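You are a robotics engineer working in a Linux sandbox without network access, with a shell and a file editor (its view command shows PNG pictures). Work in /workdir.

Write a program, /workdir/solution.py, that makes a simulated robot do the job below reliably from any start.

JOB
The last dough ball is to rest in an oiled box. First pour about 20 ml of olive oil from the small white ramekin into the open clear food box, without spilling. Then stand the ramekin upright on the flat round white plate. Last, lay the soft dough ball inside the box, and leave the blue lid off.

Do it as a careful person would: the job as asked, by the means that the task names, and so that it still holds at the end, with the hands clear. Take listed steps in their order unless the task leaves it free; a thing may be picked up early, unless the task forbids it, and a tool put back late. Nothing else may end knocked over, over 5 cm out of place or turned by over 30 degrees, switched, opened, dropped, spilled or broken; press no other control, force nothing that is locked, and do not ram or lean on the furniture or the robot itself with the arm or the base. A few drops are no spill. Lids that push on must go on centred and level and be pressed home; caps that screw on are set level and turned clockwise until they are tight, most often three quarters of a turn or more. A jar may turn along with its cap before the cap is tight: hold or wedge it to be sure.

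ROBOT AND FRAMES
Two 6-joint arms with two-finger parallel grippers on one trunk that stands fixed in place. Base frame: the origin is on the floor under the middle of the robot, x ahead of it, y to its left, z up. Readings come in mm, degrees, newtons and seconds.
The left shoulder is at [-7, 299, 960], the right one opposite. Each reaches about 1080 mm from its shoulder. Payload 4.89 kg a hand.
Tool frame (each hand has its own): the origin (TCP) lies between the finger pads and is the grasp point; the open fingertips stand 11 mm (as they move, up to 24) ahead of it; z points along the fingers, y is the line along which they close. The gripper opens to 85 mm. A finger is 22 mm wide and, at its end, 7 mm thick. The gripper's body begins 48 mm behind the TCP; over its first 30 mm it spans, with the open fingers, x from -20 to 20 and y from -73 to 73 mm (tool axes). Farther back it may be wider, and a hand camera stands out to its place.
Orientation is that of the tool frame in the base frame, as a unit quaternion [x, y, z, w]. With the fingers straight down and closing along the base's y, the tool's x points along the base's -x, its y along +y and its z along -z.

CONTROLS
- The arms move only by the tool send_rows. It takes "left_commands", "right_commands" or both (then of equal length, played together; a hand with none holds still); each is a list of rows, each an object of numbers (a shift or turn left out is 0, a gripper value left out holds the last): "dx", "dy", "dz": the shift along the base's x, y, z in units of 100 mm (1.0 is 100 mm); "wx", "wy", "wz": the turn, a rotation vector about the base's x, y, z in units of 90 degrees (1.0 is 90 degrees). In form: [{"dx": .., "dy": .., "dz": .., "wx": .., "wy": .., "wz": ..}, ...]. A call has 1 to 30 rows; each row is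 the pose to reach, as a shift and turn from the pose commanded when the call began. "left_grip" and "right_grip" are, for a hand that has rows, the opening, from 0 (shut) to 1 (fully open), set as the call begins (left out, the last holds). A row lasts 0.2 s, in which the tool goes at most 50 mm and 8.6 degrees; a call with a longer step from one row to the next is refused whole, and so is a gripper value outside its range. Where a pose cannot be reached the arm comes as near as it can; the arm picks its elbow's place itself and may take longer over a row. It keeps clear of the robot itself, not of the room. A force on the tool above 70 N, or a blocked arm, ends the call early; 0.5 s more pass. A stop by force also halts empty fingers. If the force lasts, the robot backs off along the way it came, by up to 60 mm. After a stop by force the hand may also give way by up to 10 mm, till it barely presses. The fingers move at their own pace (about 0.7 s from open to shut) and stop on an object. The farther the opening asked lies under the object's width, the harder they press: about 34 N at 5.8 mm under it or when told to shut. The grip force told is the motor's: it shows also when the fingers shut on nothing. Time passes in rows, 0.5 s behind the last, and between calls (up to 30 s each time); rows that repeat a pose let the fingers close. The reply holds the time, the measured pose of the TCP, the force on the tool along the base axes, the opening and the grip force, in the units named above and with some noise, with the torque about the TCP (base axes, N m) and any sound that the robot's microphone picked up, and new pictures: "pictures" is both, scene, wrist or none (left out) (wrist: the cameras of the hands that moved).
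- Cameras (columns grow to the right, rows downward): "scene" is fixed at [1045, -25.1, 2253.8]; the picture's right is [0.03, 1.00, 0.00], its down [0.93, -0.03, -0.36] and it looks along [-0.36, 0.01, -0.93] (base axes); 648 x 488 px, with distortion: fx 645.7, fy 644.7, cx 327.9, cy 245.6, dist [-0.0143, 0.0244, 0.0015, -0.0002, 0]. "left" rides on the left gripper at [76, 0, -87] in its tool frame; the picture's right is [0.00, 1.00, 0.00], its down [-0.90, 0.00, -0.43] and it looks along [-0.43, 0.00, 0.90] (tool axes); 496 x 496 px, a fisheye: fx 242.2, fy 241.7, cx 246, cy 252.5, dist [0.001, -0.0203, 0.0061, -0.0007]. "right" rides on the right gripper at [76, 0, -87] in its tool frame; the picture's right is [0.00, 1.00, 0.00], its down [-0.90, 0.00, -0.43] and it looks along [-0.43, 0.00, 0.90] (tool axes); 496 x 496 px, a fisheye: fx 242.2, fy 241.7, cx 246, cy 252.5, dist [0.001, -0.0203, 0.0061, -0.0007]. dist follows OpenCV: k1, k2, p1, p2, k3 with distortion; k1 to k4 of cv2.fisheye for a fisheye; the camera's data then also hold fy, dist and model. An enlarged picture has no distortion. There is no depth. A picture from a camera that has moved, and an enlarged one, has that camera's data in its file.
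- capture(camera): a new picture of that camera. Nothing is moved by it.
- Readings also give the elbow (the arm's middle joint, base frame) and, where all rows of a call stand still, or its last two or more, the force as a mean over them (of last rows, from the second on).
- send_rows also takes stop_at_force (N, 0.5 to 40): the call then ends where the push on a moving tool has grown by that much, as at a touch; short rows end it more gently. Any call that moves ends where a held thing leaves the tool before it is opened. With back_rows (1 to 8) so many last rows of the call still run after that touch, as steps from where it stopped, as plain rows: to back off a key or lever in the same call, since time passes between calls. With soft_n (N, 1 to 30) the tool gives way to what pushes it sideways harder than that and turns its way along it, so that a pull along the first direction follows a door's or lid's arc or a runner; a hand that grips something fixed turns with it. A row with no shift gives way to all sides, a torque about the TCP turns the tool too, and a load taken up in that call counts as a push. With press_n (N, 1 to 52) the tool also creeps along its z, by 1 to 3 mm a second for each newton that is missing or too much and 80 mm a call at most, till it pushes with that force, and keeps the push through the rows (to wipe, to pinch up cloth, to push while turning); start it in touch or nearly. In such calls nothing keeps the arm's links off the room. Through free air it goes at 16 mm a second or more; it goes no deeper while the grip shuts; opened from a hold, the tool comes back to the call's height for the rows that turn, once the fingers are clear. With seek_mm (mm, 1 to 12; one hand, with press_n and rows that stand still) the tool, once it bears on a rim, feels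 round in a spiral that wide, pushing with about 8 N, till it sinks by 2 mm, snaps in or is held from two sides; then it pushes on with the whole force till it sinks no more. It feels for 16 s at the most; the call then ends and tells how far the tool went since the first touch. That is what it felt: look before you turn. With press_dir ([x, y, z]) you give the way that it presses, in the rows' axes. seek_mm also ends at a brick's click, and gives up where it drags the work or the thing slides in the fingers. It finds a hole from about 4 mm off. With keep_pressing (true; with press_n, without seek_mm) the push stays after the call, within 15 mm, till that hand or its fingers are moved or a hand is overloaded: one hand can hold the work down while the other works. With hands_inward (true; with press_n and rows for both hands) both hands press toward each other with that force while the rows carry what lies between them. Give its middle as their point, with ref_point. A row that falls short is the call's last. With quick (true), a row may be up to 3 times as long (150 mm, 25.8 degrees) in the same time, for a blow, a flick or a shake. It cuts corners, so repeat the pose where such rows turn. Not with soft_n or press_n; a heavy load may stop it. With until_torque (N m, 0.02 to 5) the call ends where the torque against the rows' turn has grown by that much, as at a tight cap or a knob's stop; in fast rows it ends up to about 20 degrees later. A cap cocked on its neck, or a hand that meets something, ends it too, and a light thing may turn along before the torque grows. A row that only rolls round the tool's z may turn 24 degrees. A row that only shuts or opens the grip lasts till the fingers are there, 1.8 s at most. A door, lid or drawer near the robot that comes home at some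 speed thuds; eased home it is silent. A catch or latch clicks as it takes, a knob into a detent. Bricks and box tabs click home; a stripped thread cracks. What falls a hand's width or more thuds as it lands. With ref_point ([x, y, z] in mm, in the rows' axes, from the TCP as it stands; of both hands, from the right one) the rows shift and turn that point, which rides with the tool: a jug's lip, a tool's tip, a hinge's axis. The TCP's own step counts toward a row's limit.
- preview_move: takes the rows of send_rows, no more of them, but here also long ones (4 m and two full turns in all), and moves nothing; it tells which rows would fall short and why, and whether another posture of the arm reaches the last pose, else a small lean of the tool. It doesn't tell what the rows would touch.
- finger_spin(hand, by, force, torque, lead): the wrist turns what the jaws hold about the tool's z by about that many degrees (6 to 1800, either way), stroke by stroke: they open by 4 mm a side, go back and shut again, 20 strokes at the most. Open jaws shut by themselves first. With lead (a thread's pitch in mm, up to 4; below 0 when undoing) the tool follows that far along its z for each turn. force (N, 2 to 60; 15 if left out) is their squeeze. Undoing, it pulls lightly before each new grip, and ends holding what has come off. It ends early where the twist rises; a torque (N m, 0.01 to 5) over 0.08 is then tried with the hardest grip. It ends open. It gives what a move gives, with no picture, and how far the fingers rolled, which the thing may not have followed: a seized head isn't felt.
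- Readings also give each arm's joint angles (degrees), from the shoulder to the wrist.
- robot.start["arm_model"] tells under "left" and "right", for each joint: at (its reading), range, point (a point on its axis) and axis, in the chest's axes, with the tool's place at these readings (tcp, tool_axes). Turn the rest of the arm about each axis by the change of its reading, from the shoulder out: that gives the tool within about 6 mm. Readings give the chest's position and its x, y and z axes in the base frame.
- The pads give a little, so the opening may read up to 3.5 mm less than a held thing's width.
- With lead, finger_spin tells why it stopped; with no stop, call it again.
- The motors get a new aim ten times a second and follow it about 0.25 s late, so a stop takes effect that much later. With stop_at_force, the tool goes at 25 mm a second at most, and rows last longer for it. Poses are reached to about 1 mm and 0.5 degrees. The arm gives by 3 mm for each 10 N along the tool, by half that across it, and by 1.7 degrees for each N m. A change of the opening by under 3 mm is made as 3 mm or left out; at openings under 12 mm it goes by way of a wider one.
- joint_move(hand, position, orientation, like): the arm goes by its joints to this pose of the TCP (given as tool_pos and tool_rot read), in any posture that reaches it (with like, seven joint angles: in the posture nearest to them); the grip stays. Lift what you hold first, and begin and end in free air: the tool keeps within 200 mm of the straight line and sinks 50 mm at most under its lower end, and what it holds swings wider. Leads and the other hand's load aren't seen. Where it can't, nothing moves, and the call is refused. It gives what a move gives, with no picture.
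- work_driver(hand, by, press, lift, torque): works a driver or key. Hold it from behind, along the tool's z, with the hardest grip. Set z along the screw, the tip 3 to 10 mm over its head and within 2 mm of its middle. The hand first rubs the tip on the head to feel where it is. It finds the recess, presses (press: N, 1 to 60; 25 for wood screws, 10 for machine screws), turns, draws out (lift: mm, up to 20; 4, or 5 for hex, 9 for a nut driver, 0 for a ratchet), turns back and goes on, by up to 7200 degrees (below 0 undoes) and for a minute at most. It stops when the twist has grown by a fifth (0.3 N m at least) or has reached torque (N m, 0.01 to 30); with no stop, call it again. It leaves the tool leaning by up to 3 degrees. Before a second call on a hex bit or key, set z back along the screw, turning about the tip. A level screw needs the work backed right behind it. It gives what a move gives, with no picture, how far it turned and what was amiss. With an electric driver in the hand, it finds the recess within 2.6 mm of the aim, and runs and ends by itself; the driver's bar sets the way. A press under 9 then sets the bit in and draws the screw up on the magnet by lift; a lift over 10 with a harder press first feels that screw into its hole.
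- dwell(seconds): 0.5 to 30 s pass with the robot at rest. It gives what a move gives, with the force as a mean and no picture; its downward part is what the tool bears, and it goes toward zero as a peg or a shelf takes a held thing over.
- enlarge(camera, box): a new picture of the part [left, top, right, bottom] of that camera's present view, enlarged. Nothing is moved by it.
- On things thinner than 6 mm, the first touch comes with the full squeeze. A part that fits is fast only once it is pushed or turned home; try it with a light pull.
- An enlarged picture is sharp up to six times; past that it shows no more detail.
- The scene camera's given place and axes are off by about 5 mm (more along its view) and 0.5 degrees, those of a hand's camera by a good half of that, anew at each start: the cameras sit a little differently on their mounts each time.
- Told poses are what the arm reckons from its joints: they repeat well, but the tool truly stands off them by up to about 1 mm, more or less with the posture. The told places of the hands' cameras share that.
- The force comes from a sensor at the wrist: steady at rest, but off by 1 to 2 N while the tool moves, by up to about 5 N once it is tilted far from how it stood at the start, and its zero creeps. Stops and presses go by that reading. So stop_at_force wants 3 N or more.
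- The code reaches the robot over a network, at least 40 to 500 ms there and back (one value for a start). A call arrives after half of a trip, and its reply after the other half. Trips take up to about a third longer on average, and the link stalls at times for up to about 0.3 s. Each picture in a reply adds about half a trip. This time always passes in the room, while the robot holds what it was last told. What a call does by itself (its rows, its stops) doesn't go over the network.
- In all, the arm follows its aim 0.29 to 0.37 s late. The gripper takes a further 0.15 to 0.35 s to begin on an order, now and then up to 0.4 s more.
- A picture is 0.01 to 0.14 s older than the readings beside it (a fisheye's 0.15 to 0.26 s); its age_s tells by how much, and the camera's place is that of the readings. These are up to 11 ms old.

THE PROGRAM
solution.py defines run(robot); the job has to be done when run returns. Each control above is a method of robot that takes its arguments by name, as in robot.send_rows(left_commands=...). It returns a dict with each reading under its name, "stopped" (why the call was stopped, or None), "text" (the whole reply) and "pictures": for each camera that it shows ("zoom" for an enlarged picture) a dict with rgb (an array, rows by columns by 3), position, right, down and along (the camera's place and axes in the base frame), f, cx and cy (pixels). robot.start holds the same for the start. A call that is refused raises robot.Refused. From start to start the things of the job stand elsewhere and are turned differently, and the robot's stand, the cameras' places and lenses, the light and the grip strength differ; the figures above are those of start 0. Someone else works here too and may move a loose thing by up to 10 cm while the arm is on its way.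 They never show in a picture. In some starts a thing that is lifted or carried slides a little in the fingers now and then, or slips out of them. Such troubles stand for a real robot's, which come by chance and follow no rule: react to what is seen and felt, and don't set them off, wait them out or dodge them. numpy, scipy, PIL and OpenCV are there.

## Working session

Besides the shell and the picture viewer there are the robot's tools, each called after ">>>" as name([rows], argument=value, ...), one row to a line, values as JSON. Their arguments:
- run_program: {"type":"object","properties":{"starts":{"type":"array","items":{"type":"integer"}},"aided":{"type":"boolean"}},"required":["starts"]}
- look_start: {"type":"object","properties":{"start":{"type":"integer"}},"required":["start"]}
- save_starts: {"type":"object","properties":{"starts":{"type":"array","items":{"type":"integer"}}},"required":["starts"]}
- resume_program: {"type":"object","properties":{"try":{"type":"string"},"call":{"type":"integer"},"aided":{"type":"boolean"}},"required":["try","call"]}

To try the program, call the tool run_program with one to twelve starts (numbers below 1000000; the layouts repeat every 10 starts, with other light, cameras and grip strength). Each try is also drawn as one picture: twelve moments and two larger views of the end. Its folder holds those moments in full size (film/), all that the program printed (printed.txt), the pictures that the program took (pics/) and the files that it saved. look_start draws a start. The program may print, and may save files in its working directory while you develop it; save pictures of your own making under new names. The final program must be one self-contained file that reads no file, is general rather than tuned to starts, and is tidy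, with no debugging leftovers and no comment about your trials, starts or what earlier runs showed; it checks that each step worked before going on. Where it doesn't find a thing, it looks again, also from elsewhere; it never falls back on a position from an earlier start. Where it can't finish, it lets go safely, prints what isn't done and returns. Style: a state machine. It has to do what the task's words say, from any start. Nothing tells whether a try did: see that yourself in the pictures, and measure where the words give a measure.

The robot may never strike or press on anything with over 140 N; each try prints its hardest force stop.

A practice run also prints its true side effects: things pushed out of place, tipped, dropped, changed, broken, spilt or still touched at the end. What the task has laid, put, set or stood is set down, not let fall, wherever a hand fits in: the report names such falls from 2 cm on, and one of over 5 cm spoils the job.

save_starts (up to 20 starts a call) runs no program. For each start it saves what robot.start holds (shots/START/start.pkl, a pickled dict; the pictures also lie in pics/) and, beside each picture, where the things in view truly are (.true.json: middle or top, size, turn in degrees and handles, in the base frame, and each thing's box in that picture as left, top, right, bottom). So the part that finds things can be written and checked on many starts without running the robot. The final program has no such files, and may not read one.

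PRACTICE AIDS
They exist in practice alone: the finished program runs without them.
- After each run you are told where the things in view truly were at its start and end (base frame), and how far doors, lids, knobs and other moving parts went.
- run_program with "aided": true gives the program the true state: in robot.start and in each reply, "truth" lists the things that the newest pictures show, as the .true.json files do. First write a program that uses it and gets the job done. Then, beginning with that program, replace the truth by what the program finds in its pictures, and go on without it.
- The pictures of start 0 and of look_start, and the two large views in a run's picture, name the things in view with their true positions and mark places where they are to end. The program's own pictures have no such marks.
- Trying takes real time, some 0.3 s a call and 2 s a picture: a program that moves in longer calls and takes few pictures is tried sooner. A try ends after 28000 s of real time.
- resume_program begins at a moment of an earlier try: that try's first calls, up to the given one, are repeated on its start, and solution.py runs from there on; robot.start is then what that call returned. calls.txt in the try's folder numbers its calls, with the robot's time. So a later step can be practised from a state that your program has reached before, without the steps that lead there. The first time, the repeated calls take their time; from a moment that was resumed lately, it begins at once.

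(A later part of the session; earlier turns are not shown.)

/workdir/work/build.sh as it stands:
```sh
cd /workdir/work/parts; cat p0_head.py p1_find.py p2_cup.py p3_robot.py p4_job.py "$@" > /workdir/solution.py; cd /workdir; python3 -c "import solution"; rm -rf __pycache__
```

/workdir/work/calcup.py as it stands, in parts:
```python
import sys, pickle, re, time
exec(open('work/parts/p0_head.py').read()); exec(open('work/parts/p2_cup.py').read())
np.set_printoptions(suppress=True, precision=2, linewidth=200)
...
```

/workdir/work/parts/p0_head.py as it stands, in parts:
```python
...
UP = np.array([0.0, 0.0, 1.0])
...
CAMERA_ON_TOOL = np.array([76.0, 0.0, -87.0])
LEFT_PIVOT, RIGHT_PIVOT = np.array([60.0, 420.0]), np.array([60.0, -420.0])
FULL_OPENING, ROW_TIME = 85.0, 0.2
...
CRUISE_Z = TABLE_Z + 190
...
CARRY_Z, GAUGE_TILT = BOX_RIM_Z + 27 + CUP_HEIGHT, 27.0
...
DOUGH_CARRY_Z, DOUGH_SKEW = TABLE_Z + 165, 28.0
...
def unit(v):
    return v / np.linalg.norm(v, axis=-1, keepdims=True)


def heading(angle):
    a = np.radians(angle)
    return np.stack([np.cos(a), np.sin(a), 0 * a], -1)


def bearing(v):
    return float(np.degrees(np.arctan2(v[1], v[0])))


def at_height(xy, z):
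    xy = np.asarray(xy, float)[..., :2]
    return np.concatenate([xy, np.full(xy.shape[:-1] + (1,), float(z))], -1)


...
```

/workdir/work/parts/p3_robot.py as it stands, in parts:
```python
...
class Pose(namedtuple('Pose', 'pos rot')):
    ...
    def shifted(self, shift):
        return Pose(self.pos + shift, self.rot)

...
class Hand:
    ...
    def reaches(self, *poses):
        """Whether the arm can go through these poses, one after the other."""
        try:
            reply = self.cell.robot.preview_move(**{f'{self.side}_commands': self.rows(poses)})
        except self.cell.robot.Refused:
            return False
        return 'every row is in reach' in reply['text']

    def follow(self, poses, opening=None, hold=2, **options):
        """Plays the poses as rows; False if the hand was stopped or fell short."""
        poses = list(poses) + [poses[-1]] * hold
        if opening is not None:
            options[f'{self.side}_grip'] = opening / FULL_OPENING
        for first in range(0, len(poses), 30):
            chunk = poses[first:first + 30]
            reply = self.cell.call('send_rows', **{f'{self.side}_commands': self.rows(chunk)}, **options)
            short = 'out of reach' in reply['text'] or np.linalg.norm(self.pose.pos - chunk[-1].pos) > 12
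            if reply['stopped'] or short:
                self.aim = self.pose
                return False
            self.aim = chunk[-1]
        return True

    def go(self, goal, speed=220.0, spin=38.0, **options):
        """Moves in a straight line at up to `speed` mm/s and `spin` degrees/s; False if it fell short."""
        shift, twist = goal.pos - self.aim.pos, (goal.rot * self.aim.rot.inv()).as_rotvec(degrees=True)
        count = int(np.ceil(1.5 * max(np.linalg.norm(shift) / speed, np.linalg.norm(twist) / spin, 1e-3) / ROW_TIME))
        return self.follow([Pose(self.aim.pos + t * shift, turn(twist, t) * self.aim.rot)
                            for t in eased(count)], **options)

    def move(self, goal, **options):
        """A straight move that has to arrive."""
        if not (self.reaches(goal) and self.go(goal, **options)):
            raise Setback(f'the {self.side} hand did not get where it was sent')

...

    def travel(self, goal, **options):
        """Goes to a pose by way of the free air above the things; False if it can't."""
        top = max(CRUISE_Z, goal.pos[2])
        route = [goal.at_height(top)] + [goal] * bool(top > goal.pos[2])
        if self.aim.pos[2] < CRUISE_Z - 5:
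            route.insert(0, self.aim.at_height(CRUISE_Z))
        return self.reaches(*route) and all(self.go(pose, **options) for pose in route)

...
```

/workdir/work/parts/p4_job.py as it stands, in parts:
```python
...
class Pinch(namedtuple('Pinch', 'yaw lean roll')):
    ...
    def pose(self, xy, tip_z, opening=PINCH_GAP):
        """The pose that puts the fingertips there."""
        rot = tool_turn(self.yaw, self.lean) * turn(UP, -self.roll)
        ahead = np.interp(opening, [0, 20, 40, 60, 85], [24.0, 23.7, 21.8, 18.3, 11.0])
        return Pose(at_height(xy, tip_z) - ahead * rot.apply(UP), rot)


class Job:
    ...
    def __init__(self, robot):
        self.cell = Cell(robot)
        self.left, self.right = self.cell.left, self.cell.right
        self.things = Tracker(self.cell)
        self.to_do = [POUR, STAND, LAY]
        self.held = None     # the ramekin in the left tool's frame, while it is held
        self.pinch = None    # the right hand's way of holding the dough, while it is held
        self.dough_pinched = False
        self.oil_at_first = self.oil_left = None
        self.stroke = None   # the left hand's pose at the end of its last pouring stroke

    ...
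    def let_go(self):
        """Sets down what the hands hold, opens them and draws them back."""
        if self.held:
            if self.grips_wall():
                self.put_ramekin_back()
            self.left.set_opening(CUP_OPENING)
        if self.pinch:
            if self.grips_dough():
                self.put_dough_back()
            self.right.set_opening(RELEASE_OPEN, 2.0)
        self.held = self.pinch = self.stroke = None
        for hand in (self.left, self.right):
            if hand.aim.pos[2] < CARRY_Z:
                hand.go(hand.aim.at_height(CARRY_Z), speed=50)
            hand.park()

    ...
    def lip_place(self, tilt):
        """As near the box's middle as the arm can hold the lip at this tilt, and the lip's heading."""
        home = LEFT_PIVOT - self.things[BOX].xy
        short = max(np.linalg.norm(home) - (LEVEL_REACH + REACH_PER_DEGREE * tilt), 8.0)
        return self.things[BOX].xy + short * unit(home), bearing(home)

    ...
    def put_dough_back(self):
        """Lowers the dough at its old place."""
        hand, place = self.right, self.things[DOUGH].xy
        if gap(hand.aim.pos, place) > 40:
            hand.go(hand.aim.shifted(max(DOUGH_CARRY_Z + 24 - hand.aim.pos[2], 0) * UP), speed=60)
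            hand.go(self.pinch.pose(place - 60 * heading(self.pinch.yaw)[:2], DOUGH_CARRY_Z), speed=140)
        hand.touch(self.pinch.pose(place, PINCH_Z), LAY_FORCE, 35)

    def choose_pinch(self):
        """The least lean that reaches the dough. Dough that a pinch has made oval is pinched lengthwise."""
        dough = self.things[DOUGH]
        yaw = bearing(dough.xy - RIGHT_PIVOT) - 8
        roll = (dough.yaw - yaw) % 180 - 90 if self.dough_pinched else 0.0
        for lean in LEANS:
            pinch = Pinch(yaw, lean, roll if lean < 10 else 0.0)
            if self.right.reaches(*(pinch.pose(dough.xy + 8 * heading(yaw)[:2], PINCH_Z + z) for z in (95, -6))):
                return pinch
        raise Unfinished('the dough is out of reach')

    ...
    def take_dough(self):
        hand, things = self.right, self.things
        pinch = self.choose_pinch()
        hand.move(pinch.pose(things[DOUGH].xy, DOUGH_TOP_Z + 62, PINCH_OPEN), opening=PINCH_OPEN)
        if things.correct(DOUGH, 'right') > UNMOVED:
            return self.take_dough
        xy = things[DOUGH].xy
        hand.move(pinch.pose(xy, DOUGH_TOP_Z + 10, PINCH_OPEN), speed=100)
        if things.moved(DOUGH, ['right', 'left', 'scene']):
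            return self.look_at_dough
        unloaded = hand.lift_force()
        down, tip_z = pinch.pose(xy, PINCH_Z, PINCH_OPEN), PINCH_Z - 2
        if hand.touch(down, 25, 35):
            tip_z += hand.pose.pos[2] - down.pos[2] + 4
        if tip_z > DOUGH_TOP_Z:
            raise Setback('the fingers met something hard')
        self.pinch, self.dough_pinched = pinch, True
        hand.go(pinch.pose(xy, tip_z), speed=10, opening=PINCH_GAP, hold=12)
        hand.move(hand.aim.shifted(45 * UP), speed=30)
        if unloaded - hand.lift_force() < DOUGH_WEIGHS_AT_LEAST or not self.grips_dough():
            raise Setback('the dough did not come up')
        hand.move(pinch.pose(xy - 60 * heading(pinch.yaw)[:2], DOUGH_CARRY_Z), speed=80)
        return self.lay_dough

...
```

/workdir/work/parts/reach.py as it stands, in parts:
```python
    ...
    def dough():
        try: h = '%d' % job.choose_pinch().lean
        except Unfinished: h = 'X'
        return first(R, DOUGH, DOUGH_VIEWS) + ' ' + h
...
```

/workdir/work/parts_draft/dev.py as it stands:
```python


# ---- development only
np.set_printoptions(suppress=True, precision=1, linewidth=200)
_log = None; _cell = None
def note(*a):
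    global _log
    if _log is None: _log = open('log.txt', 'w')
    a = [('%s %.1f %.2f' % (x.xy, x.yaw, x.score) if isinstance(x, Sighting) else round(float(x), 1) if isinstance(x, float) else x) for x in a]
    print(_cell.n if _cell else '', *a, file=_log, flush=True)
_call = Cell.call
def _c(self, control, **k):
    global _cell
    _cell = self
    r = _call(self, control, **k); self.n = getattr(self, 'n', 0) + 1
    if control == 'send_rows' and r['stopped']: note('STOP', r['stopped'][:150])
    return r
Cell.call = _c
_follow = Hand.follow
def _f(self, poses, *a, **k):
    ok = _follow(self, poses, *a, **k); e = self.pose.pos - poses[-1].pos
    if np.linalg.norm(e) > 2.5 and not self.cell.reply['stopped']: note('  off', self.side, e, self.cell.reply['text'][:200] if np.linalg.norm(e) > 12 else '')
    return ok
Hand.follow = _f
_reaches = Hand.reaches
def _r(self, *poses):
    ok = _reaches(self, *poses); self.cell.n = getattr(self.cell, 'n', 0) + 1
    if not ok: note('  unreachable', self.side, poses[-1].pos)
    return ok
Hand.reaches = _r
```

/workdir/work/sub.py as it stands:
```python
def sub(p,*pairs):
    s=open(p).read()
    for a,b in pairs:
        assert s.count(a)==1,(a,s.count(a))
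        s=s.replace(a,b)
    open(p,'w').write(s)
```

>>> run_program(starts=[9,27,45,36,18])

```text
start 9: the program ran to its end; ended at 482 s after 352 calls; force stops 0; side effects: none; picture: runs/024_start9/film.png
truly, at the start (base frame, mm): oil ramekin middle [676.0, -26.0, 923.0], turned 159.0 degrees; food box middle [609.0, -253.0, 934.0], turned 49.0 degrees; side plate middle [650.0, 180.0, 910.0], turned -90.0 degrees; dough ball middle [885.0, -279.0, 917.0]; lid middle [650.0, -500.0, 918.0], turned -90.0 degrees
truly, at the end (base frame, mm): oil ramekin middle [650.0, 180.0, 929.0], turned 147.0 degrees; food box middle [570.0, -250.0, 934.0], turned 57.0 degrees; side plate middle [650.0, 180.0, 910.0], turned -90.0 degrees; dough ball middle [574.0, -250.0, 925.0]; lid middle [650.0, -500.0, 918.0], turned -90.0 degrees
scenario 9
Setback: injected.
Setback: the dough has slipped out of the fingers.
Setback: the dough has slipped out of the fingers.
Setback: the food box is out of sight.
Oil poured: 19.8 of 34.0 ml.
All done.

start 27: the program ran to its end; ended at 441 s after 294 calls; force stops 0; side effects: none; picture: runs/024_start27/film.png
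truly, at the start (base frame, mm): oil ramekin middle [615.0, -43.0, 923.0], turned 78.0 degrees; food box middle [547.0, -254.0, 934.0], turned 10.0 degrees; side plate middle [527.0, 199.0, 910.0], turned 96.0 degrees; dough ball middle [835.0, -279.0, 917.0]; lid middle [600.0, -500.0, 918.0], turned -90.0 degrees
truly, at the end (base frame, mm): oil ramekin middle [528.0, 200.0, 929.0], turned 68.0 degrees; food box middle [498.0, -270.0, 934.0], turned 1.0 degrees; side plate middle [527.0, 199.0, 910.0], turned 96.0 degrees; dough ball middle [495.0, -274.0, 929.0]; basil sprig middle [720.0, 376.0, 989.0], turned -85.0 degrees; lid middle [600.0, -500.0, 918.0], turned -90.0 degrees; basil sprig middle [753.0, 404.0, 999.0], turned -103.0 degrees; basil sprig middle [762.0, 313.0, 997.0], turned -111.0 degrees
truly, parts that move: kitchen scale tare button slides from 0 (shut) to 2 (open) mm: -0 at the start, -0 to -0 on the way, -0 at the end
scenario 9
Setback: injected.
Setback: the dough has slipped out of the fingers.
Setback: the dough has slipped out of the fingers.
Setback: the dough ball is out of sight.
Oil poured: 20.6 of 34.4 ml.
All done.

start 45: the program ran to its end; ended at 296 s after 252 calls; force stops 0; side effects: none; picture: runs/024_start45/film.png
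truly, at the start (base frame, mm): oil ramekin middle [715.0, 61.0, 923.0], turned -57.0 degrees; food box middle [641.0, -173.0, 934.0], turned 168.0 degrees; side plate middle [641.0, 320.0, 910.0], turned 6.0 degrees; dough ball middle [935.0, -179.0, 917.0]
truly, at the end (base frame, mm): oil ramekin middle [641.0, 318.0, 929.0], turned -67.0 degrees; food box middle [641.0, -173.0, 934.0], turned 168.0 degrees; side plate middle [641.0, 320.0, 910.0], turned 6.0 degrees; dough ball middle [899.0, -140.0, 926.0]; baking tray middle [1087.0, -218.0, 913.0], turned -41.0 degrees; lid middle [700.0, -400.0, 918.0], turned -90.0 degrees; kitchen scale tare button middle [1144.0, 125.0, 919.0], slid to -0.0 (shut 0.0, open 2.0); flour bowl middle [985.0, 254.0, 940.0], turned -90.0 degrees
truly, parts that move: kitchen scale tare button slides from 0 (shut) to 2 (open) mm: -0 at the start, -0 to -0 on the way, -0 at the end
scenario 9
Setback: injected.
Setback: the dough has slipped out of the fingers.
Setback: the right hand did not get where it was sent.
Setback: the food box is out of sight.
Setback: the food box is out of sight.
Setback: the food box is out of sight.
Setback: the food box is out of sight.
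Setback: the food box is out of sight.
Giving up: too many tries.
Oil poured: 20.3 of 35.4 ml.
Not done: lay the dough in the box.

start 36: the program ran to its end; ended at 403 s after 219 calls; force stops 0; side effects: none; picture: runs/024_start36/film.png
truly, at the start (base frame, mm): oil ramekin middle [642.0, -6.0, 923.0], turned 94.0 degrees; food box middle [639.0, -205.0, 934.0], turned 79.0 degrees; side plate middle [607.0, 240.0, 910.0], turned 89.0 degrees; dough ball middle [885.0, -229.0, 917.0]; lid middle [650.0, -450.0, 918.0], turned -90.0 degrees
truly, at the end (base frame, mm): oil ramekin middle [608.0, 242.0, 929.0], turned 97.0 degrees; food box middle [640.0, -205.0, 934.0], turned 79.0 degrees; side plate middle [607.0, 240.0, 910.0], turned 89.0 degrees; dough ball middle [641.0, -203.0, 930.0]; lid middle [650.0, -450.0, 918.0], turned -90.0 degrees
truly, parts that move: kitchen scale tare button slides from 0 (shut) to 2 (open) mm: -0 at the start, -0 to -0 on the way, -0 at the end
scenario 9
Setback: injected.
Setback: the dough has slipped out of the fingers.
Oil poured: 20.1 of 34.8 ml.
All done.

start 18: the program ran to its end; ended at 433 s after 266 calls; force stops 0; side effects: none; picture: runs/024_start18/film.png
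truly, at the start (base frame, mm): oil ramekin middle [547.0, 222.0, 923.0], turned -145.0 degrees; food box middle [527.0, -105.0, 934.0], turned -96.0 degrees; side plate middle [524.0, 447.0, 910.0], turned 93.0 degrees; dough ball middle [835.0, -179.0, 917.0]
truly, at the end (base frame, mm): oil ramekin middle [526.0, 449.0, 929.0], turned -150.0 degrees; food box middle [534.0, -105.0, 934.0], turned -95.0 degrees; side plate middle [524.0, 447.0, 910.0], turned 93.0 degrees; dough ball middle [535.0, -101.0, 924.0]; lid middle [600.0, -400.0, 918.0], turned -90.0 degrees; basil sprig middle [720.0, 476.0, 989.0], turned -85.0 degrees; basil sprig middle [762.0, 413.0, 997.0], turned -111.0 degrees; basil sprig middle [753.0, 504.0, 999.0], turned -103.0 degrees
truly, parts that move: kitchen scale tare button slides from 0 (shut) to 2 (open) mm: -0 at the start, -0 to -0 on the way, -0 at the end
scenario 9
Setback: injected.
Setback: the dough has slipped out of the fingers.
Oil poured: 21.2 of 35.6 ml.
All done.
```

```bash
cd /workdir; sed -n '/== look_at_dough/,$p' runs/024_start45/log.txt | cut -c1-900 | head -80
```

```text
127 == look_at_dough
130 spot food box right [ 642.7 -175.5] 167.3 0.97
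133 spot dough ball right [ 935.1 -182.1] 0.4 0.92
136 spot food box left [ 639.9 -173.4] 168.1 0.91
136 == take_dough
137   unreachable right [ 943.  -181.1  933.9]
138   unreachable right [ 939.7 -181.5  933.7]
142 spot dough ball right [ 935.7 -182.2] 0.2 0.93
145 spot dough ball right [ 937.8 -183.3] 1.0 0.87
146 force 0.7 open 80.4 grip 0.1
147 touch right False [ 932.7 -182.5  935.3]
151 force -2.5 open 10.4 grip 13.8
153 == lay_dough
153 INJECT slip dough
158 !! the dough has slipped out of the fingers
158 == survey
158 == let_go
165 spot food box scene [ 643.9 -177.5] 168.3 0.68
167 spot dough ball scene [ 900.5 -145. ] 133.5 0.94
167 == check_dough
170 spot food box right [ 642.7 -175.6] 167.2 0.97
171   unreachable right [ 920.9 -145.  1145.1]
174 spot dough ball right [ 908.5 -134.3] 129.6 0.85
174 == look_at_dough
177 spot food box right [ 642.5 -175.4] 167.2 0.97
180 spot dough ball right [ 907.4 -135.2] 129.3 0.87
183 spot food box left [ 639.9 -173.3] 168.0 0.89
183 == take_dough
184   unreachable right [ 915.2 -133.7  933.9]
188 spot dough ball right [ 899.8 -129.1] 130.6 0.82
191 spot dough ball right [ 896.  -132.5] 121.7 0.71
192 force 5.5 open 81.1 grip 2.3
193   off right [-0.9  1.1 12.3] [23.2, 17.1, 0.0, 55.0, 83.5, 78.5, -45.5]
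left_elbow: [172.0, 363.7, 1366.1]
right_tool_pos: [897.2, -128.3, 940.6]
right_tool_rot: [-0.333, 0.94, -0.013, 0.07]
right_wrist_force: [-2.9, 1.9, 19.7]
right_mean force: [-3.49, 2.22, 21.42]
right_moment: [-0.04, 0.01, -0.06]
right_gripper_width: 82.5
right_grasp_force: 2.6
right_joint angles: [10.5, 56.2, 0.0, 38.4, 102.7, 90.1, -28.5]
right_elbow: [405.9, -348.1, 1197.2]
right joints allow a turn about the tool's z of: [200.0, -140.0]
chest position: [-0.3, 0.2, 959.9]
chest axes: [[1.0, 0.0, 0.0006], [0.0, 1.0, -0.0001], [-0.0006, 0.0001, 1.0]]
193 touch right False [ 897.2 -128.3  940.6]
196   off right [  1.1  -1.2 -12.1] t_joint angles: [23.2, 17.1, 0.0, 55.0, 83.5, 78.5, -45.5]
left_elbow: [172.0, 363.7, 1366.1]
right_tool_pos: [897.7, -130.9, 970.6]
right_tool_rot: [-0.338, 0.939, -0.009, 0.066]
right_wrist_force: [0.7, -0.1, -1.7]
right_mean force: [0.49, -0.42, -1.9]
right_moment: [-0.02, -0.09, 0.0]
right_gripper_width: 6.8
right_grasp_force: 22.1
right_joint angles: [10.3, 56.0, 0.0, 34.1, 97.8, 89.8, -29.2]
right_elbow: [404.9, -350.1, 1198.1]
right joints allow a turn about the tool's z of: [200.0, -140.0]
chest position: [0.2, 0.1, 959.9]
chest axes: [[1.0, 0.0, 0.0], [0.0, 1.0, 0.0], [0.0, 0.0, 1.0]]
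196 !! the right hand did not get where it was sent
196 == survey
196 == let_go
197 STOP stopped in row 4 (right hand): the force on the tool changed by as much as was asked; the commanded pose now l
197 touch right True [ 897.8 -131.2  964.5]
202   unreachable right [ 400. -380. 1260.]
204 spot food box scene [ 643.9 -177.8] 168.5 0.74
206 spot dough ball scene [ 902.3 -143.6] -0.2 0.85
206 == check_dough
207   unreachable right [ 664.4 -177.8 1176.1]
208   unreachable right [ 595.3 -205.8 1167. ]
209   unreachable right [ 557.3 -127.7 1204.6]
209 !! the food box is out of sight
209 == survey
209 == let_go
212   unreachable right [ 400. -380. 1260.]
214 spot food box scene [ 643.9 -177.8] 168.6 0.74
216 spot dough ball scene [ 902.3 -143.5] 0.4 0.85
216 == check_dough
```

```bash
cd /workdir; for s in 9 27; do echo "--- $s"; sed -n '/== look_at_dough/,$p' runs/024_start$s/log.txt | grep -vE "let_go|survey" | cut -c1-130; done
```

```text
--- 9
125 == look_at_dough
128 spot food box right [ 607.9 -252.4] 48.7 0.98
131 spot dough ball right [ 882.  -279.3] -0.4 0.93
134 spot food box left [ 609.  -252.6] 50.0 0.92
134 == take_dough
138 spot dough ball right [ 883.6 -279.4] -0.8 0.94
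141 spot dough ball right [ 883.8 -280.4] 0.7 0.85
142 force 0.1 open 80.3 grip 0.0
143 touch right False [ 884.5 -279.8  933.9]
147 force -3.0 open 8.1 grip 19.5
149 == lay_dough
149 INJECT slip dough
154 !! the dough has slipped out of the fingers
161 spot food box scene [ 608.3 -253.5] 49.0 0.84
163 spot dough ball scene [ 822.9 -286.7] 17.8 0.94
163 == check_dough
166 spot food box right [ 607.7 -252.6] 48.9 0.98
169 spot dough ball right [ 822.3 -280.2] 10.4 0.95
169 == look_at_dough
172 spot food box right [ 607.7 -252.6] 48.9 0.98
175 spot dough ball right [ 828.2 -279.8] 12.2 0.92
178 spot food box left [ 609.3 -252.4] 49.6 0.84
178 == take_dough
182 spot dough ball right [ 819.5 -287.6] 19.6 0.91
182 == take_dough
186 spot dough ball right [ 821.1 -287.1] 19.1 0.93
189 spot dough ball right [ 821.1 -288.7] 16.6 0.68
190 force 4.6 open 80.9 grip 1.8
191   off right [ 1.8  0.  10.2] 
191 touch right False [ 822.9 -287.1  938.7]
195 force -3.0 open 8.1 grip 23.0
197 == lay_dough
197 INJECT slip dough 2
202 !! the dough has slipped out of the fingers
209 spot food box scene [ 593.6 -249.7] 52.5 0.84
211 spot dough ball scene [ 751.8 -285.8] 103.9 0.90
211 == check_dough
214 spot food box right [ 593.2 -249. ] 52.0 0.95
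217 spot dough ball right [ 755.7 -276.2] 0.9 0.80
217 == look_at_dough
220 spot food box right [ 593. -249.] 52.2 0.95
223 spot dough ball right [ 761.6 -276.2] 42.6 0.66
226 spot food box left [ 593.1 -249.6] 53.4 0.84
226 == take_dough
230 spot dough ball right [ 760.9 -282.8] -0.3 0.67
233 spot dough ball right None
234 spot dough ball left [ 746.9 -273.3] -0.8 0.80
234 MOVED dough ball
234 == look_at_dough
238 spot food box right [ 592.9 -249.3] 52.1 0.96
241 spot dough ball right None
244 spot dough ball right None
247 spot dough ball right [ 741.9 -269.9] 0.6 0.61
250 spot food box left [ 593.5 -249.6] 53.6 0.78
250 == take_dough
254 spot dough ball right [ 754.8 -274. ] 88.1 0.76
254 == take_dough
258 spot dough ball right [ 759.6 -273.7] 0.8 0.67
261 spot dough ball right [ 750.  -280.5] 119.6 0.67
262 force 1.9 open 80.3 grip 1.3
263   off right [ 0.3 -1.2  8.9] 
263 touch right False [ 759.9 -274.9  937.4]
267 force -3.1 open 9.9 grip 24.2
269 == lay_dough
270 spot food box left None
271 spot food box scene None
274 spot food box left None
277 spot food box left None
280 spot food box left None
280 !! the food box is out of sight
283 STOP stopped in row 30 (right hand): the force on the tool changed by as much as was asked; the commanded pose now 
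283 touch right True [ 755.  -274.2  951.9]
292 spot food box scene [ 559.4 -247.9] 55.3 0.82
294 spot dough ball scene [ 738.7 -279.7] -0.8 0.86
294 == check_dough
297 spot food box right [ 558.7 -247.4] 55.2 0.97
300 spot dough ball right [ 745.5 -277. ] 3.7 0.81
300 == look_at_dough
303 spot food box right [ 558.6 -247.2] 55.4 0.97
306 spot dough ball right [ 747.2 -276.3] 6.0 0.75
309 spot food box left [ 558.8 -248. ] 56.4 0.88
309 == take_dough
313 spot dough ball right [ 737.7 -278.8] 1.1 0.80
316 spot dough ball right [ 736.1 -277.1] 4.9 0.76
317 force 4.9 open 80.3 grip 1.5
318   off right [1.2 0.9 8. ] 
318 touch right False [ 738.9 -277.9  936.5]
322 force -2.8 open 8.7 grip 20.9
324 == lay_dough
325 spot food box left [ 559.4 -247.6] 56.2 0.92
329 spot food box left [ 559.3 -247.8] 56.2 0.64
330 force -2.4 open 8.7 grip 20.8
333 STOP stopped in row 17 (right hand): the force on the tool changed by as much as was asked; the commanded pose now 
333 touch right True [ 559.  -247.7  963.3]
336 force -0.2 open 60.5 grip 0.1
338 == check_dough
342 spot food box right [ 568.8 -249.6] 56.9 0.93
345 spot dough ball right None
348 spot dough ball right [ 564.6 -251.8] 1.3 0.65
--- 27
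126 == look_at_dough
129 spot food box right [ 545.7 -253.5] 10.8 0.95
132 spot dough ball right [ 831.9 -279. ] -0.1 0.93
135 spot food box left [ 547.  -253.8] 10.2 0.95
135 == take_dough
139 spot dough ball right [ 831.9 -279.3] -0.7 0.94
142 spot dough ball right [ 831.9 -279.8] 0.6 0.83
143 force 0.5 open 79.9 grip 0.1
144 touch right False [ 832.1 -279.4  935.2]
148 force -3.3 open 10.4 grip 14.4
150 == lay_dough
150 INJECT slip dough
155 !! the dough has slipped out of the fingers
162 spot food box scene [ 544.5 -252.1] 10.1 0.88
164 spot dough ball scene [ 772.6 -279.1] 6.4 0.94
164 == check_dough
167 spot food box right [ 545.6 -253.4] 10.9 0.95
170 spot dough ball right [ 774.4 -278.8] 5.4 0.94
170 == look_at_dough
173 spot food box right [ 545.6 -253.3] 11.0 0.95
176 spot dough ball right [ 779.8 -277.8] 7.8 0.90
179 spot food box left [ 547.  -253.8] 10.2 0.92
179 == take_dough
183 spot dough ball right [ 770.9 -283.9] 13.6 0.94
186 spot dough ball right [ 769.1 -285.9] 15.5 0.74
187 force 4.5 open 80.8 grip 1.7
188   off right [ 1.3 -0.6 10.4] 
188 touch right False [ 772.2 -284.5  938.9]
192 force -2.3 open 11.6 grip 16.4
194 == lay_dough
194 INJECT slip dough 2
199 !! the dough has slipped out of the fingers
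206 spot food box scene [ 544.7 -252.2] 10.2 0.85
208 spot dough ball scene [ 693.9 -286.2] 93.3 0.88
208 == check_dough
211 spot food box right [ 545.6 -253.8] 10.5 0.92
214 spot dough ball right [ 702.4 -285.2] 0.8 0.83
214 == look_at_dough
217 spot food box right [ 545.2 -253.7] 10.4 0.93
220 spot dough ball right [ 706.6 -278.2] 21.2 0.61
223 spot food box left [ 546.3 -254.1] 10.1 0.87
223 == take_dough
227 spot dough ball right [ 703.4 -287.6] 1.0 0.77
230 spot dough ball right [ 707.1 -290.3] 110.0 0.78
231 force 4.1 open 80.8 grip 1.6
232   off right [ 2.5 -1.4  8.9] 
232 touch right False [ 705.9 -289.   937.4]
233   off right [ 3.2 -1.1  8.6] 
236 force -6.6 open 15.5 grip 20.2
238 == lay_dough
239 spot food box left [ 513.6 -255.4] 1.3 0.86
239 MOVED food box
243 spot food box left [ 512.7 -255.1] 1.0 0.75
244 force -1.1 open 10.4 grip 17.7
247 STOP stopped in row 18 (right hand): the force on the tool changed by as much as was asked; the commanded pose now 
247 touch right True [ 513.8 -255.7  959.6]
250 force 0.5 open 60.8 grip 0.0
252 == check_dough
256 spot food box right [ 497.  -268.8] 1.6 0.92
259 spot dough ball right None
262 spot dough ball right None
265 spot dough ball right None
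268 spot dough ball right None
268 !! the dough ball is out of sight
274 spot food box scene [ 497.5 -267.3] 1.4 0.87
276 spot dough ball scene None
277 spot dough ball scene None
278 spot dough ball scene None
282 spot dough ball left [ 530.8 -294.2] -2.8 0.76
284 == check_dough
287 spot food box right [ 497. -269.] 1.5 0.90
290 spot dough ball right [ 488.9 -268.9] 137.9 0.79
```

```bash
cd /workdir; python3 - <<'E'
import sys; sys.path.insert(0,'work')
from sub import sub
sub('work/parts/p0_head.py',
("LEFT_PIVOT, RIGHT_PIVOT = np.array([60.0, 420.0]), np.array([60.0, -420.0])","PIVOT = {'left': np.array([60.0, 420.0]), 'right': np.array([60.0, -420.0])}"))
sub('work/parts/p3_robot.py',
("chunk[-1].pos) > 12","chunk[-1].pos) > 25"),
("""    def travel(self, goal, **options):""","""    def above(self, z):
        \"\"\"The hand's pose raised to this height, and drawn toward the shoulder as far as that takes.\"\"\"
        back = unit(at_height(PIVOT[self.side] - self.aim.pos[:2], 0))
        poses = [self.aim.at_height(z).shifted(way * back) for way in (0, 20, 40, 60, 90)]
        return next(filter(self.reaches, poses), poses[-1])

    def rise(self, z, speed):
        if self.aim.pos[2] < z - 5:
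            self.go(self.above(z), speed=speed)

    def travel(self, goal, **options):"""),
("route.insert(0, self.aim.at_height(CRUISE_Z))","route.insert(0, self.above(CRUISE_Z))"))
sub('work/parts/p4_job.py',
("""            if hand.aim.pos[2] < CARRY_Z:
                hand.go(hand.aim.at_height(CARRY_Z), speed=50)
""","""            hand.rise(CARRY_Z, 50)
"""),
("home = LEFT_PIVOT - ","home = PIVOT['left'] - "),
("bearing(dough.xy - RIGHT_PIVOT)","bearing(dough.xy - PIVOT['right'])"),
("""            hand.go(hand.aim.shifted(max(DOUGH_CARRY_Z + 24 - hand.aim.pos[2], 0) * UP), speed=60)
            hand.go(self.pinch.pose(place - 60 * heading(self.pinch.yaw)[:2], DOUGH_CARRY_Z), speed=140)
""","""            hand.rise(self.lifted.pos[2], 60)
            hand.go(self.lifted, speed=140)
"""),
("""        hand.move(hand.aim.shifted(45 * UP), speed=30)
""","""        self.lifted = hand.above(pinch.pose(xy, DOUGH_CARRY_Z).pos[2])
        hand.move(hand.aim.shifted(45 * UP), speed=30)
"""),
("""        hand.move(pinch.pose(xy - 60 * heading(pinch.yaw)[:2], DOUGH_CARRY_Z), speed=80)
""","""        hand.move(self.lifted, speed=80)
"""),
("""        self.dough_pinched = False
""","""        self.lifted = None   # the right hand's pose high over the place where it last took the dough
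"""),
("if self.dough_pinched else 0.0","if self.lifted else 0.0"),
("""        self.pinch, self.dough_pinched = pinch, True
""","""        self.pinch = pinch
"""),
)
E
grep -n "lifted" work/parts/p4_job.py; grep -n "PIVOT" work/parts/*.py | cut -c1-140
```

```text
148:        self.lifted = None   # the right hand's pose high over the place where it last took the dough
396:            hand.rise(self.lifted.pos[2], 60)
397:            hand.go(self.lifted, speed=140)
404:        roll = (dough.yaw - yaw) % 180 - 90 if self.lifted else 0.0
438:        self.lifted = hand.above(pinch.pose(xy, DOUGH_CARRY_Z).pos[2])
442:        hand.move(self.lifted, speed=80)
work/parts/p0_head.py:51:PIVOT = {'left': np.array([60.0, 420.0]), 'right': np.array([60.0, -420.0])}
work/parts/p3_robot.py:166:        back = unit(at_height(PIVOT[self.side] - self.aim.pos[:2], 0))
work/parts/p4_job.py:281:        home = PIVOT['left'] - self.things[BOX].xy
work/parts/p4_job.py:403:        yaw = bearing(dough.xy - PIVOT['right']) - 8
```

```bash
cd /workdir; python3 - <<'E'
import sys; sys.path.insert(0,'work')
from sub import sub
sub('work/parts/p3_robot.py',
("        return next(filter(self.reaches, poses), poses[-1])","        return next((pose for pose in poses if self.reaches(pose.shifted(-10 * back))), poses[-1])"))
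E
sh work/build.sh dev.py inject.py
```

```text
(no output)
```

>>> run_program(starts=[9,27,45,54,72,55,82])

```text
start 9: the program ran to its end; ended at 376 s after 272 calls; force stops 0; side effects: none; picture: runs/025_start9/film.png
truly, at the start (base frame, mm): oil ramekin middle [676.0, -26.0, 923.0], turned 159.0 degrees; food box middle [609.0, -253.0, 934.0], turned 49.0 degrees; side plate middle [650.0, 180.0, 910.0], turned -90.0 degrees; dough ball middle [885.0, -279.0, 917.0]; lid middle [650.0, -500.0, 918.0], turned -90.0 degrees
truly, at the end (base frame, mm): oil ramekin middle [651.0, 179.0, 929.0], turned 145.0 degrees; food box middle [616.0, -258.0, 934.0], turned 50.0 degrees; side plate middle [650.0, 180.0, 910.0], turned -90.0 degrees; dough ball middle [615.0, -255.0, 921.0]; lid middle [650.0, -500.0, 918.0], turned -90.0 degrees
truly, parts that move: kitchen scale tare button slides from 0 (shut) to 2 (open) mm: -0 at the start, -0 to -0 on the way, -0 at the end
scenario 9
Setback: injected.
Setback: the dough has slipped out of the fingers.
Setback: the dough has slipped out of the fingers.
Oil poured: 19.7 of 33.8 ml.
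All done.

start 27: the program ran to its end; ended at 418 s after 270 calls; force stops 0; side effects: none; picture: runs/025_start27/film.png
truly, at the start (base frame, mm): oil ramekin middle [615.0, -43.0, 923.0], turned 78.0 degrees; food box middle [547.0, -254.0, 934.0], turned 10.0 degrees; side plate middle [527.0, 199.0, 910.0], turned 96.0 degrees; dough ball middle [835.0, -279.0, 917.0]; lid middle [600.0, -500.0, 918.0], turned -90.0 degrees
truly, at the end (base frame, mm): oil ramekin middle [529.0, 200.0, 929.0], turned 64.0 degrees; food box middle [547.0, -254.0, 934.0], turned 10.0 degrees; side plate middle [527.0, 199.0, 910.0], turned 96.0 degrees; dough ball middle [547.0, -254.0, 921.0]; lid middle [600.0, -500.0, 918.0], turned -90.0 degrees; basil sprig middle [720.0, 376.0, 989.0], turned -85.0 degrees; basil sprig middle [753.0, 404.0, 999.0], turned -103.0 degrees; basil sprig middle [762.0, 313.0, 997.0], turned -111.0 degrees
truly, parts that move: kitchen scale tare button slides from 0 (shut) to 2 (open) mm: -0 at the start, -0 to -0 on the way, -0 at the end
scenario 9
Setback: injected.
Setback: the dough has slipped out of the fingers.
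Setback: the dough has slipped out of the fingers.
Oil poured: 20.7 of 34.3 ml.
All done.

start 45: the program ran to its end; ended at 430 s after 337 calls; force stops 0; side effects: none; picture: runs/025_start45/film.png
truly, at the start (base frame, mm): oil ramekin middle [715.0, 61.0, 923.0], turned -57.0 degrees; food box middle [641.0, -173.0, 934.0], turned 168.0 degrees; side plate middle [641.0, 320.0, 910.0], turned 6.0 degrees; dough ball middle [935.0, -179.0, 917.0]
truly, at the end (base frame, mm): oil ramekin middle [641.0, 318.0, 929.0], turned -60.0 degrees; food box middle [639.0, -169.0, 934.0], turned 168.0 degrees; side plate middle [641.0, 320.0, 910.0], turned 6.0 degrees; dough ball middle [642.0, -162.0, 924.0]
truly, parts that move: kitchen scale tare button slides from 0 (shut) to 2 (open) mm: -0 at the start, -0 to -0 on the way, -0 at the end
scenario 9
Setback: injected.
Setback: the dough has slipped out of the fingers.
Setback: the dough has slipped out of the fingers.
Setback: the dough ball is out of sight.
Oil poured: 20.2 of 34.1 ml.
All done.

start 54: the program ran to its end; ended at 352 s after 226 calls; force stops 0; side effects: none; picture: runs/025_start54/film.png
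truly, at the start (base frame, mm): oil ramekin middle [682.0, 78.0, 923.0], turned 179.0 degrees; food box middle [591.0, -130.0, 934.0], turned -54.0 degrees; side plate middle [580.0, 417.0, 910.0], turned 174.0 degrees; dough ball middle [885.0, -179.0, 917.0]
truly, at the end (base frame, mm): oil ramekin middle [582.0, 418.0, 929.0], turned 168.0 degrees; food box middle [591.0, -130.0, 934.0], turned -54.0 degrees; side plate middle [580.0, 417.0, 910.0], turned 174.0 degrees; dough ball middle [588.0, -123.0, 921.0]; lid middle [650.0, -400.0, 918.0], turned -90.0 degrees
scenario 9
Setback: injected.
Setback: the dough has slipped out of the fingers.
Oil poured: 20.3 of 34.7 ml.
All done.

start 72: the program ran to its end; ended at 367 s after 235 calls; force stops 0; side effects: none; picture: runs/025_start72/film.png
truly, at the start (base frame, mm): oil ramekin middle [666.0, 70.0, 923.0], turned -66.0 degrees; food box middle [653.0, -129.0, 934.0], turned -33.0 degrees; side plate middle [645.0, 308.0, 910.0], turned -90.0 degrees; dough ball middle [935.0, -229.0, 917.0]; lid middle [700.0, -450.0, 918.0], turned -90.0 degrees
truly, at the end (base frame, mm): oil ramekin middle [645.0, 307.0, 929.0], turned -76.0 degrees; food box middle [653.0, -129.0, 934.0], turned -33.0 degrees; side plate middle [645.0, 308.0, 910.0], turned -90.0 degrees; dough ball middle [652.0, -127.0, 920.0]
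scenario 9
Setback: injected.
Setback: the dough has slipped out of the fingers.
Oil poured: 19.6 of 34.4 ml.
All done.

start 55: the program ran to its end; ended at 349 s after 232 calls; force stops 0; side effects: none; picture: runs/025_start55/film.png
truly, at the start (base frame, mm): oil ramekin middle [715.0, 61.0, 923.0], turned -57.0 degrees; food box middle [641.0, -173.0, 934.0], turned 168.0 degrees; side plate middle [641.0, 320.0, 910.0], turned 6.0 degrees; dough ball middle [935.0, -179.0, 917.0]; basil sprig middle [862.0, 413.0, 997.0], turned -111.0 degrees; basil sprig middle [820.0, 476.0, 989.0], turned -85.0 degrees
truly, at the end (base frame, mm): oil ramekin middle [643.0, 319.0, 929.0], turned -61.0 degrees; food box middle [641.0, -178.0, 934.0], turned 168.0 degrees; side plate middle [641.0, 320.0, 910.0], turned 6.0 degrees; dough ball middle [643.0, -179.0, 923.0]
truly, parts that move: kitchen scale tare button slides from 0 (shut) to 2 (open) mm: -0 at the start, -0 to -0 on the way, -0 at the end
scenario 0
Setback: the ramekin is not between the fingers.
Setback: the dough did not come up.
Oil poured: 19.7 of 35.6 ml.
All done.

start 82: the program ran to its end; ended at 320 s after 232 calls; force stops 0; side effects: none; picture: runs/025_start82/film.png
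truly, at the start (base frame, mm): oil ramekin middle [666.0, 70.0, 923.0], turned -66.0 degrees; food box middle [653.0, -129.0, 934.0], turned -33.0 degrees; side plate middle [645.0, 308.0, 910.0], turned -90.0 degrees; dough ball middle [935.0, -229.0, 917.0]
truly, at the end (base frame, mm): oil ramekin middle [648.0, 308.0, 929.0], turned -75.0 degrees; food box middle [656.0, -126.0, 934.0], turned -34.0 degrees; side plate middle [645.0, 308.0, 910.0], turned -90.0 degrees; dough ball middle [661.0, -126.0, 922.0]
scenario 0
Setback: the ramekin is not between the fingers.
Setback: the dough did not come up.
Oil poured: 20.6 of 34.0 ml.
All done.
```

```bash
cd /workdir; sh work/build.sh dev.py
```

```text
(no output)
```

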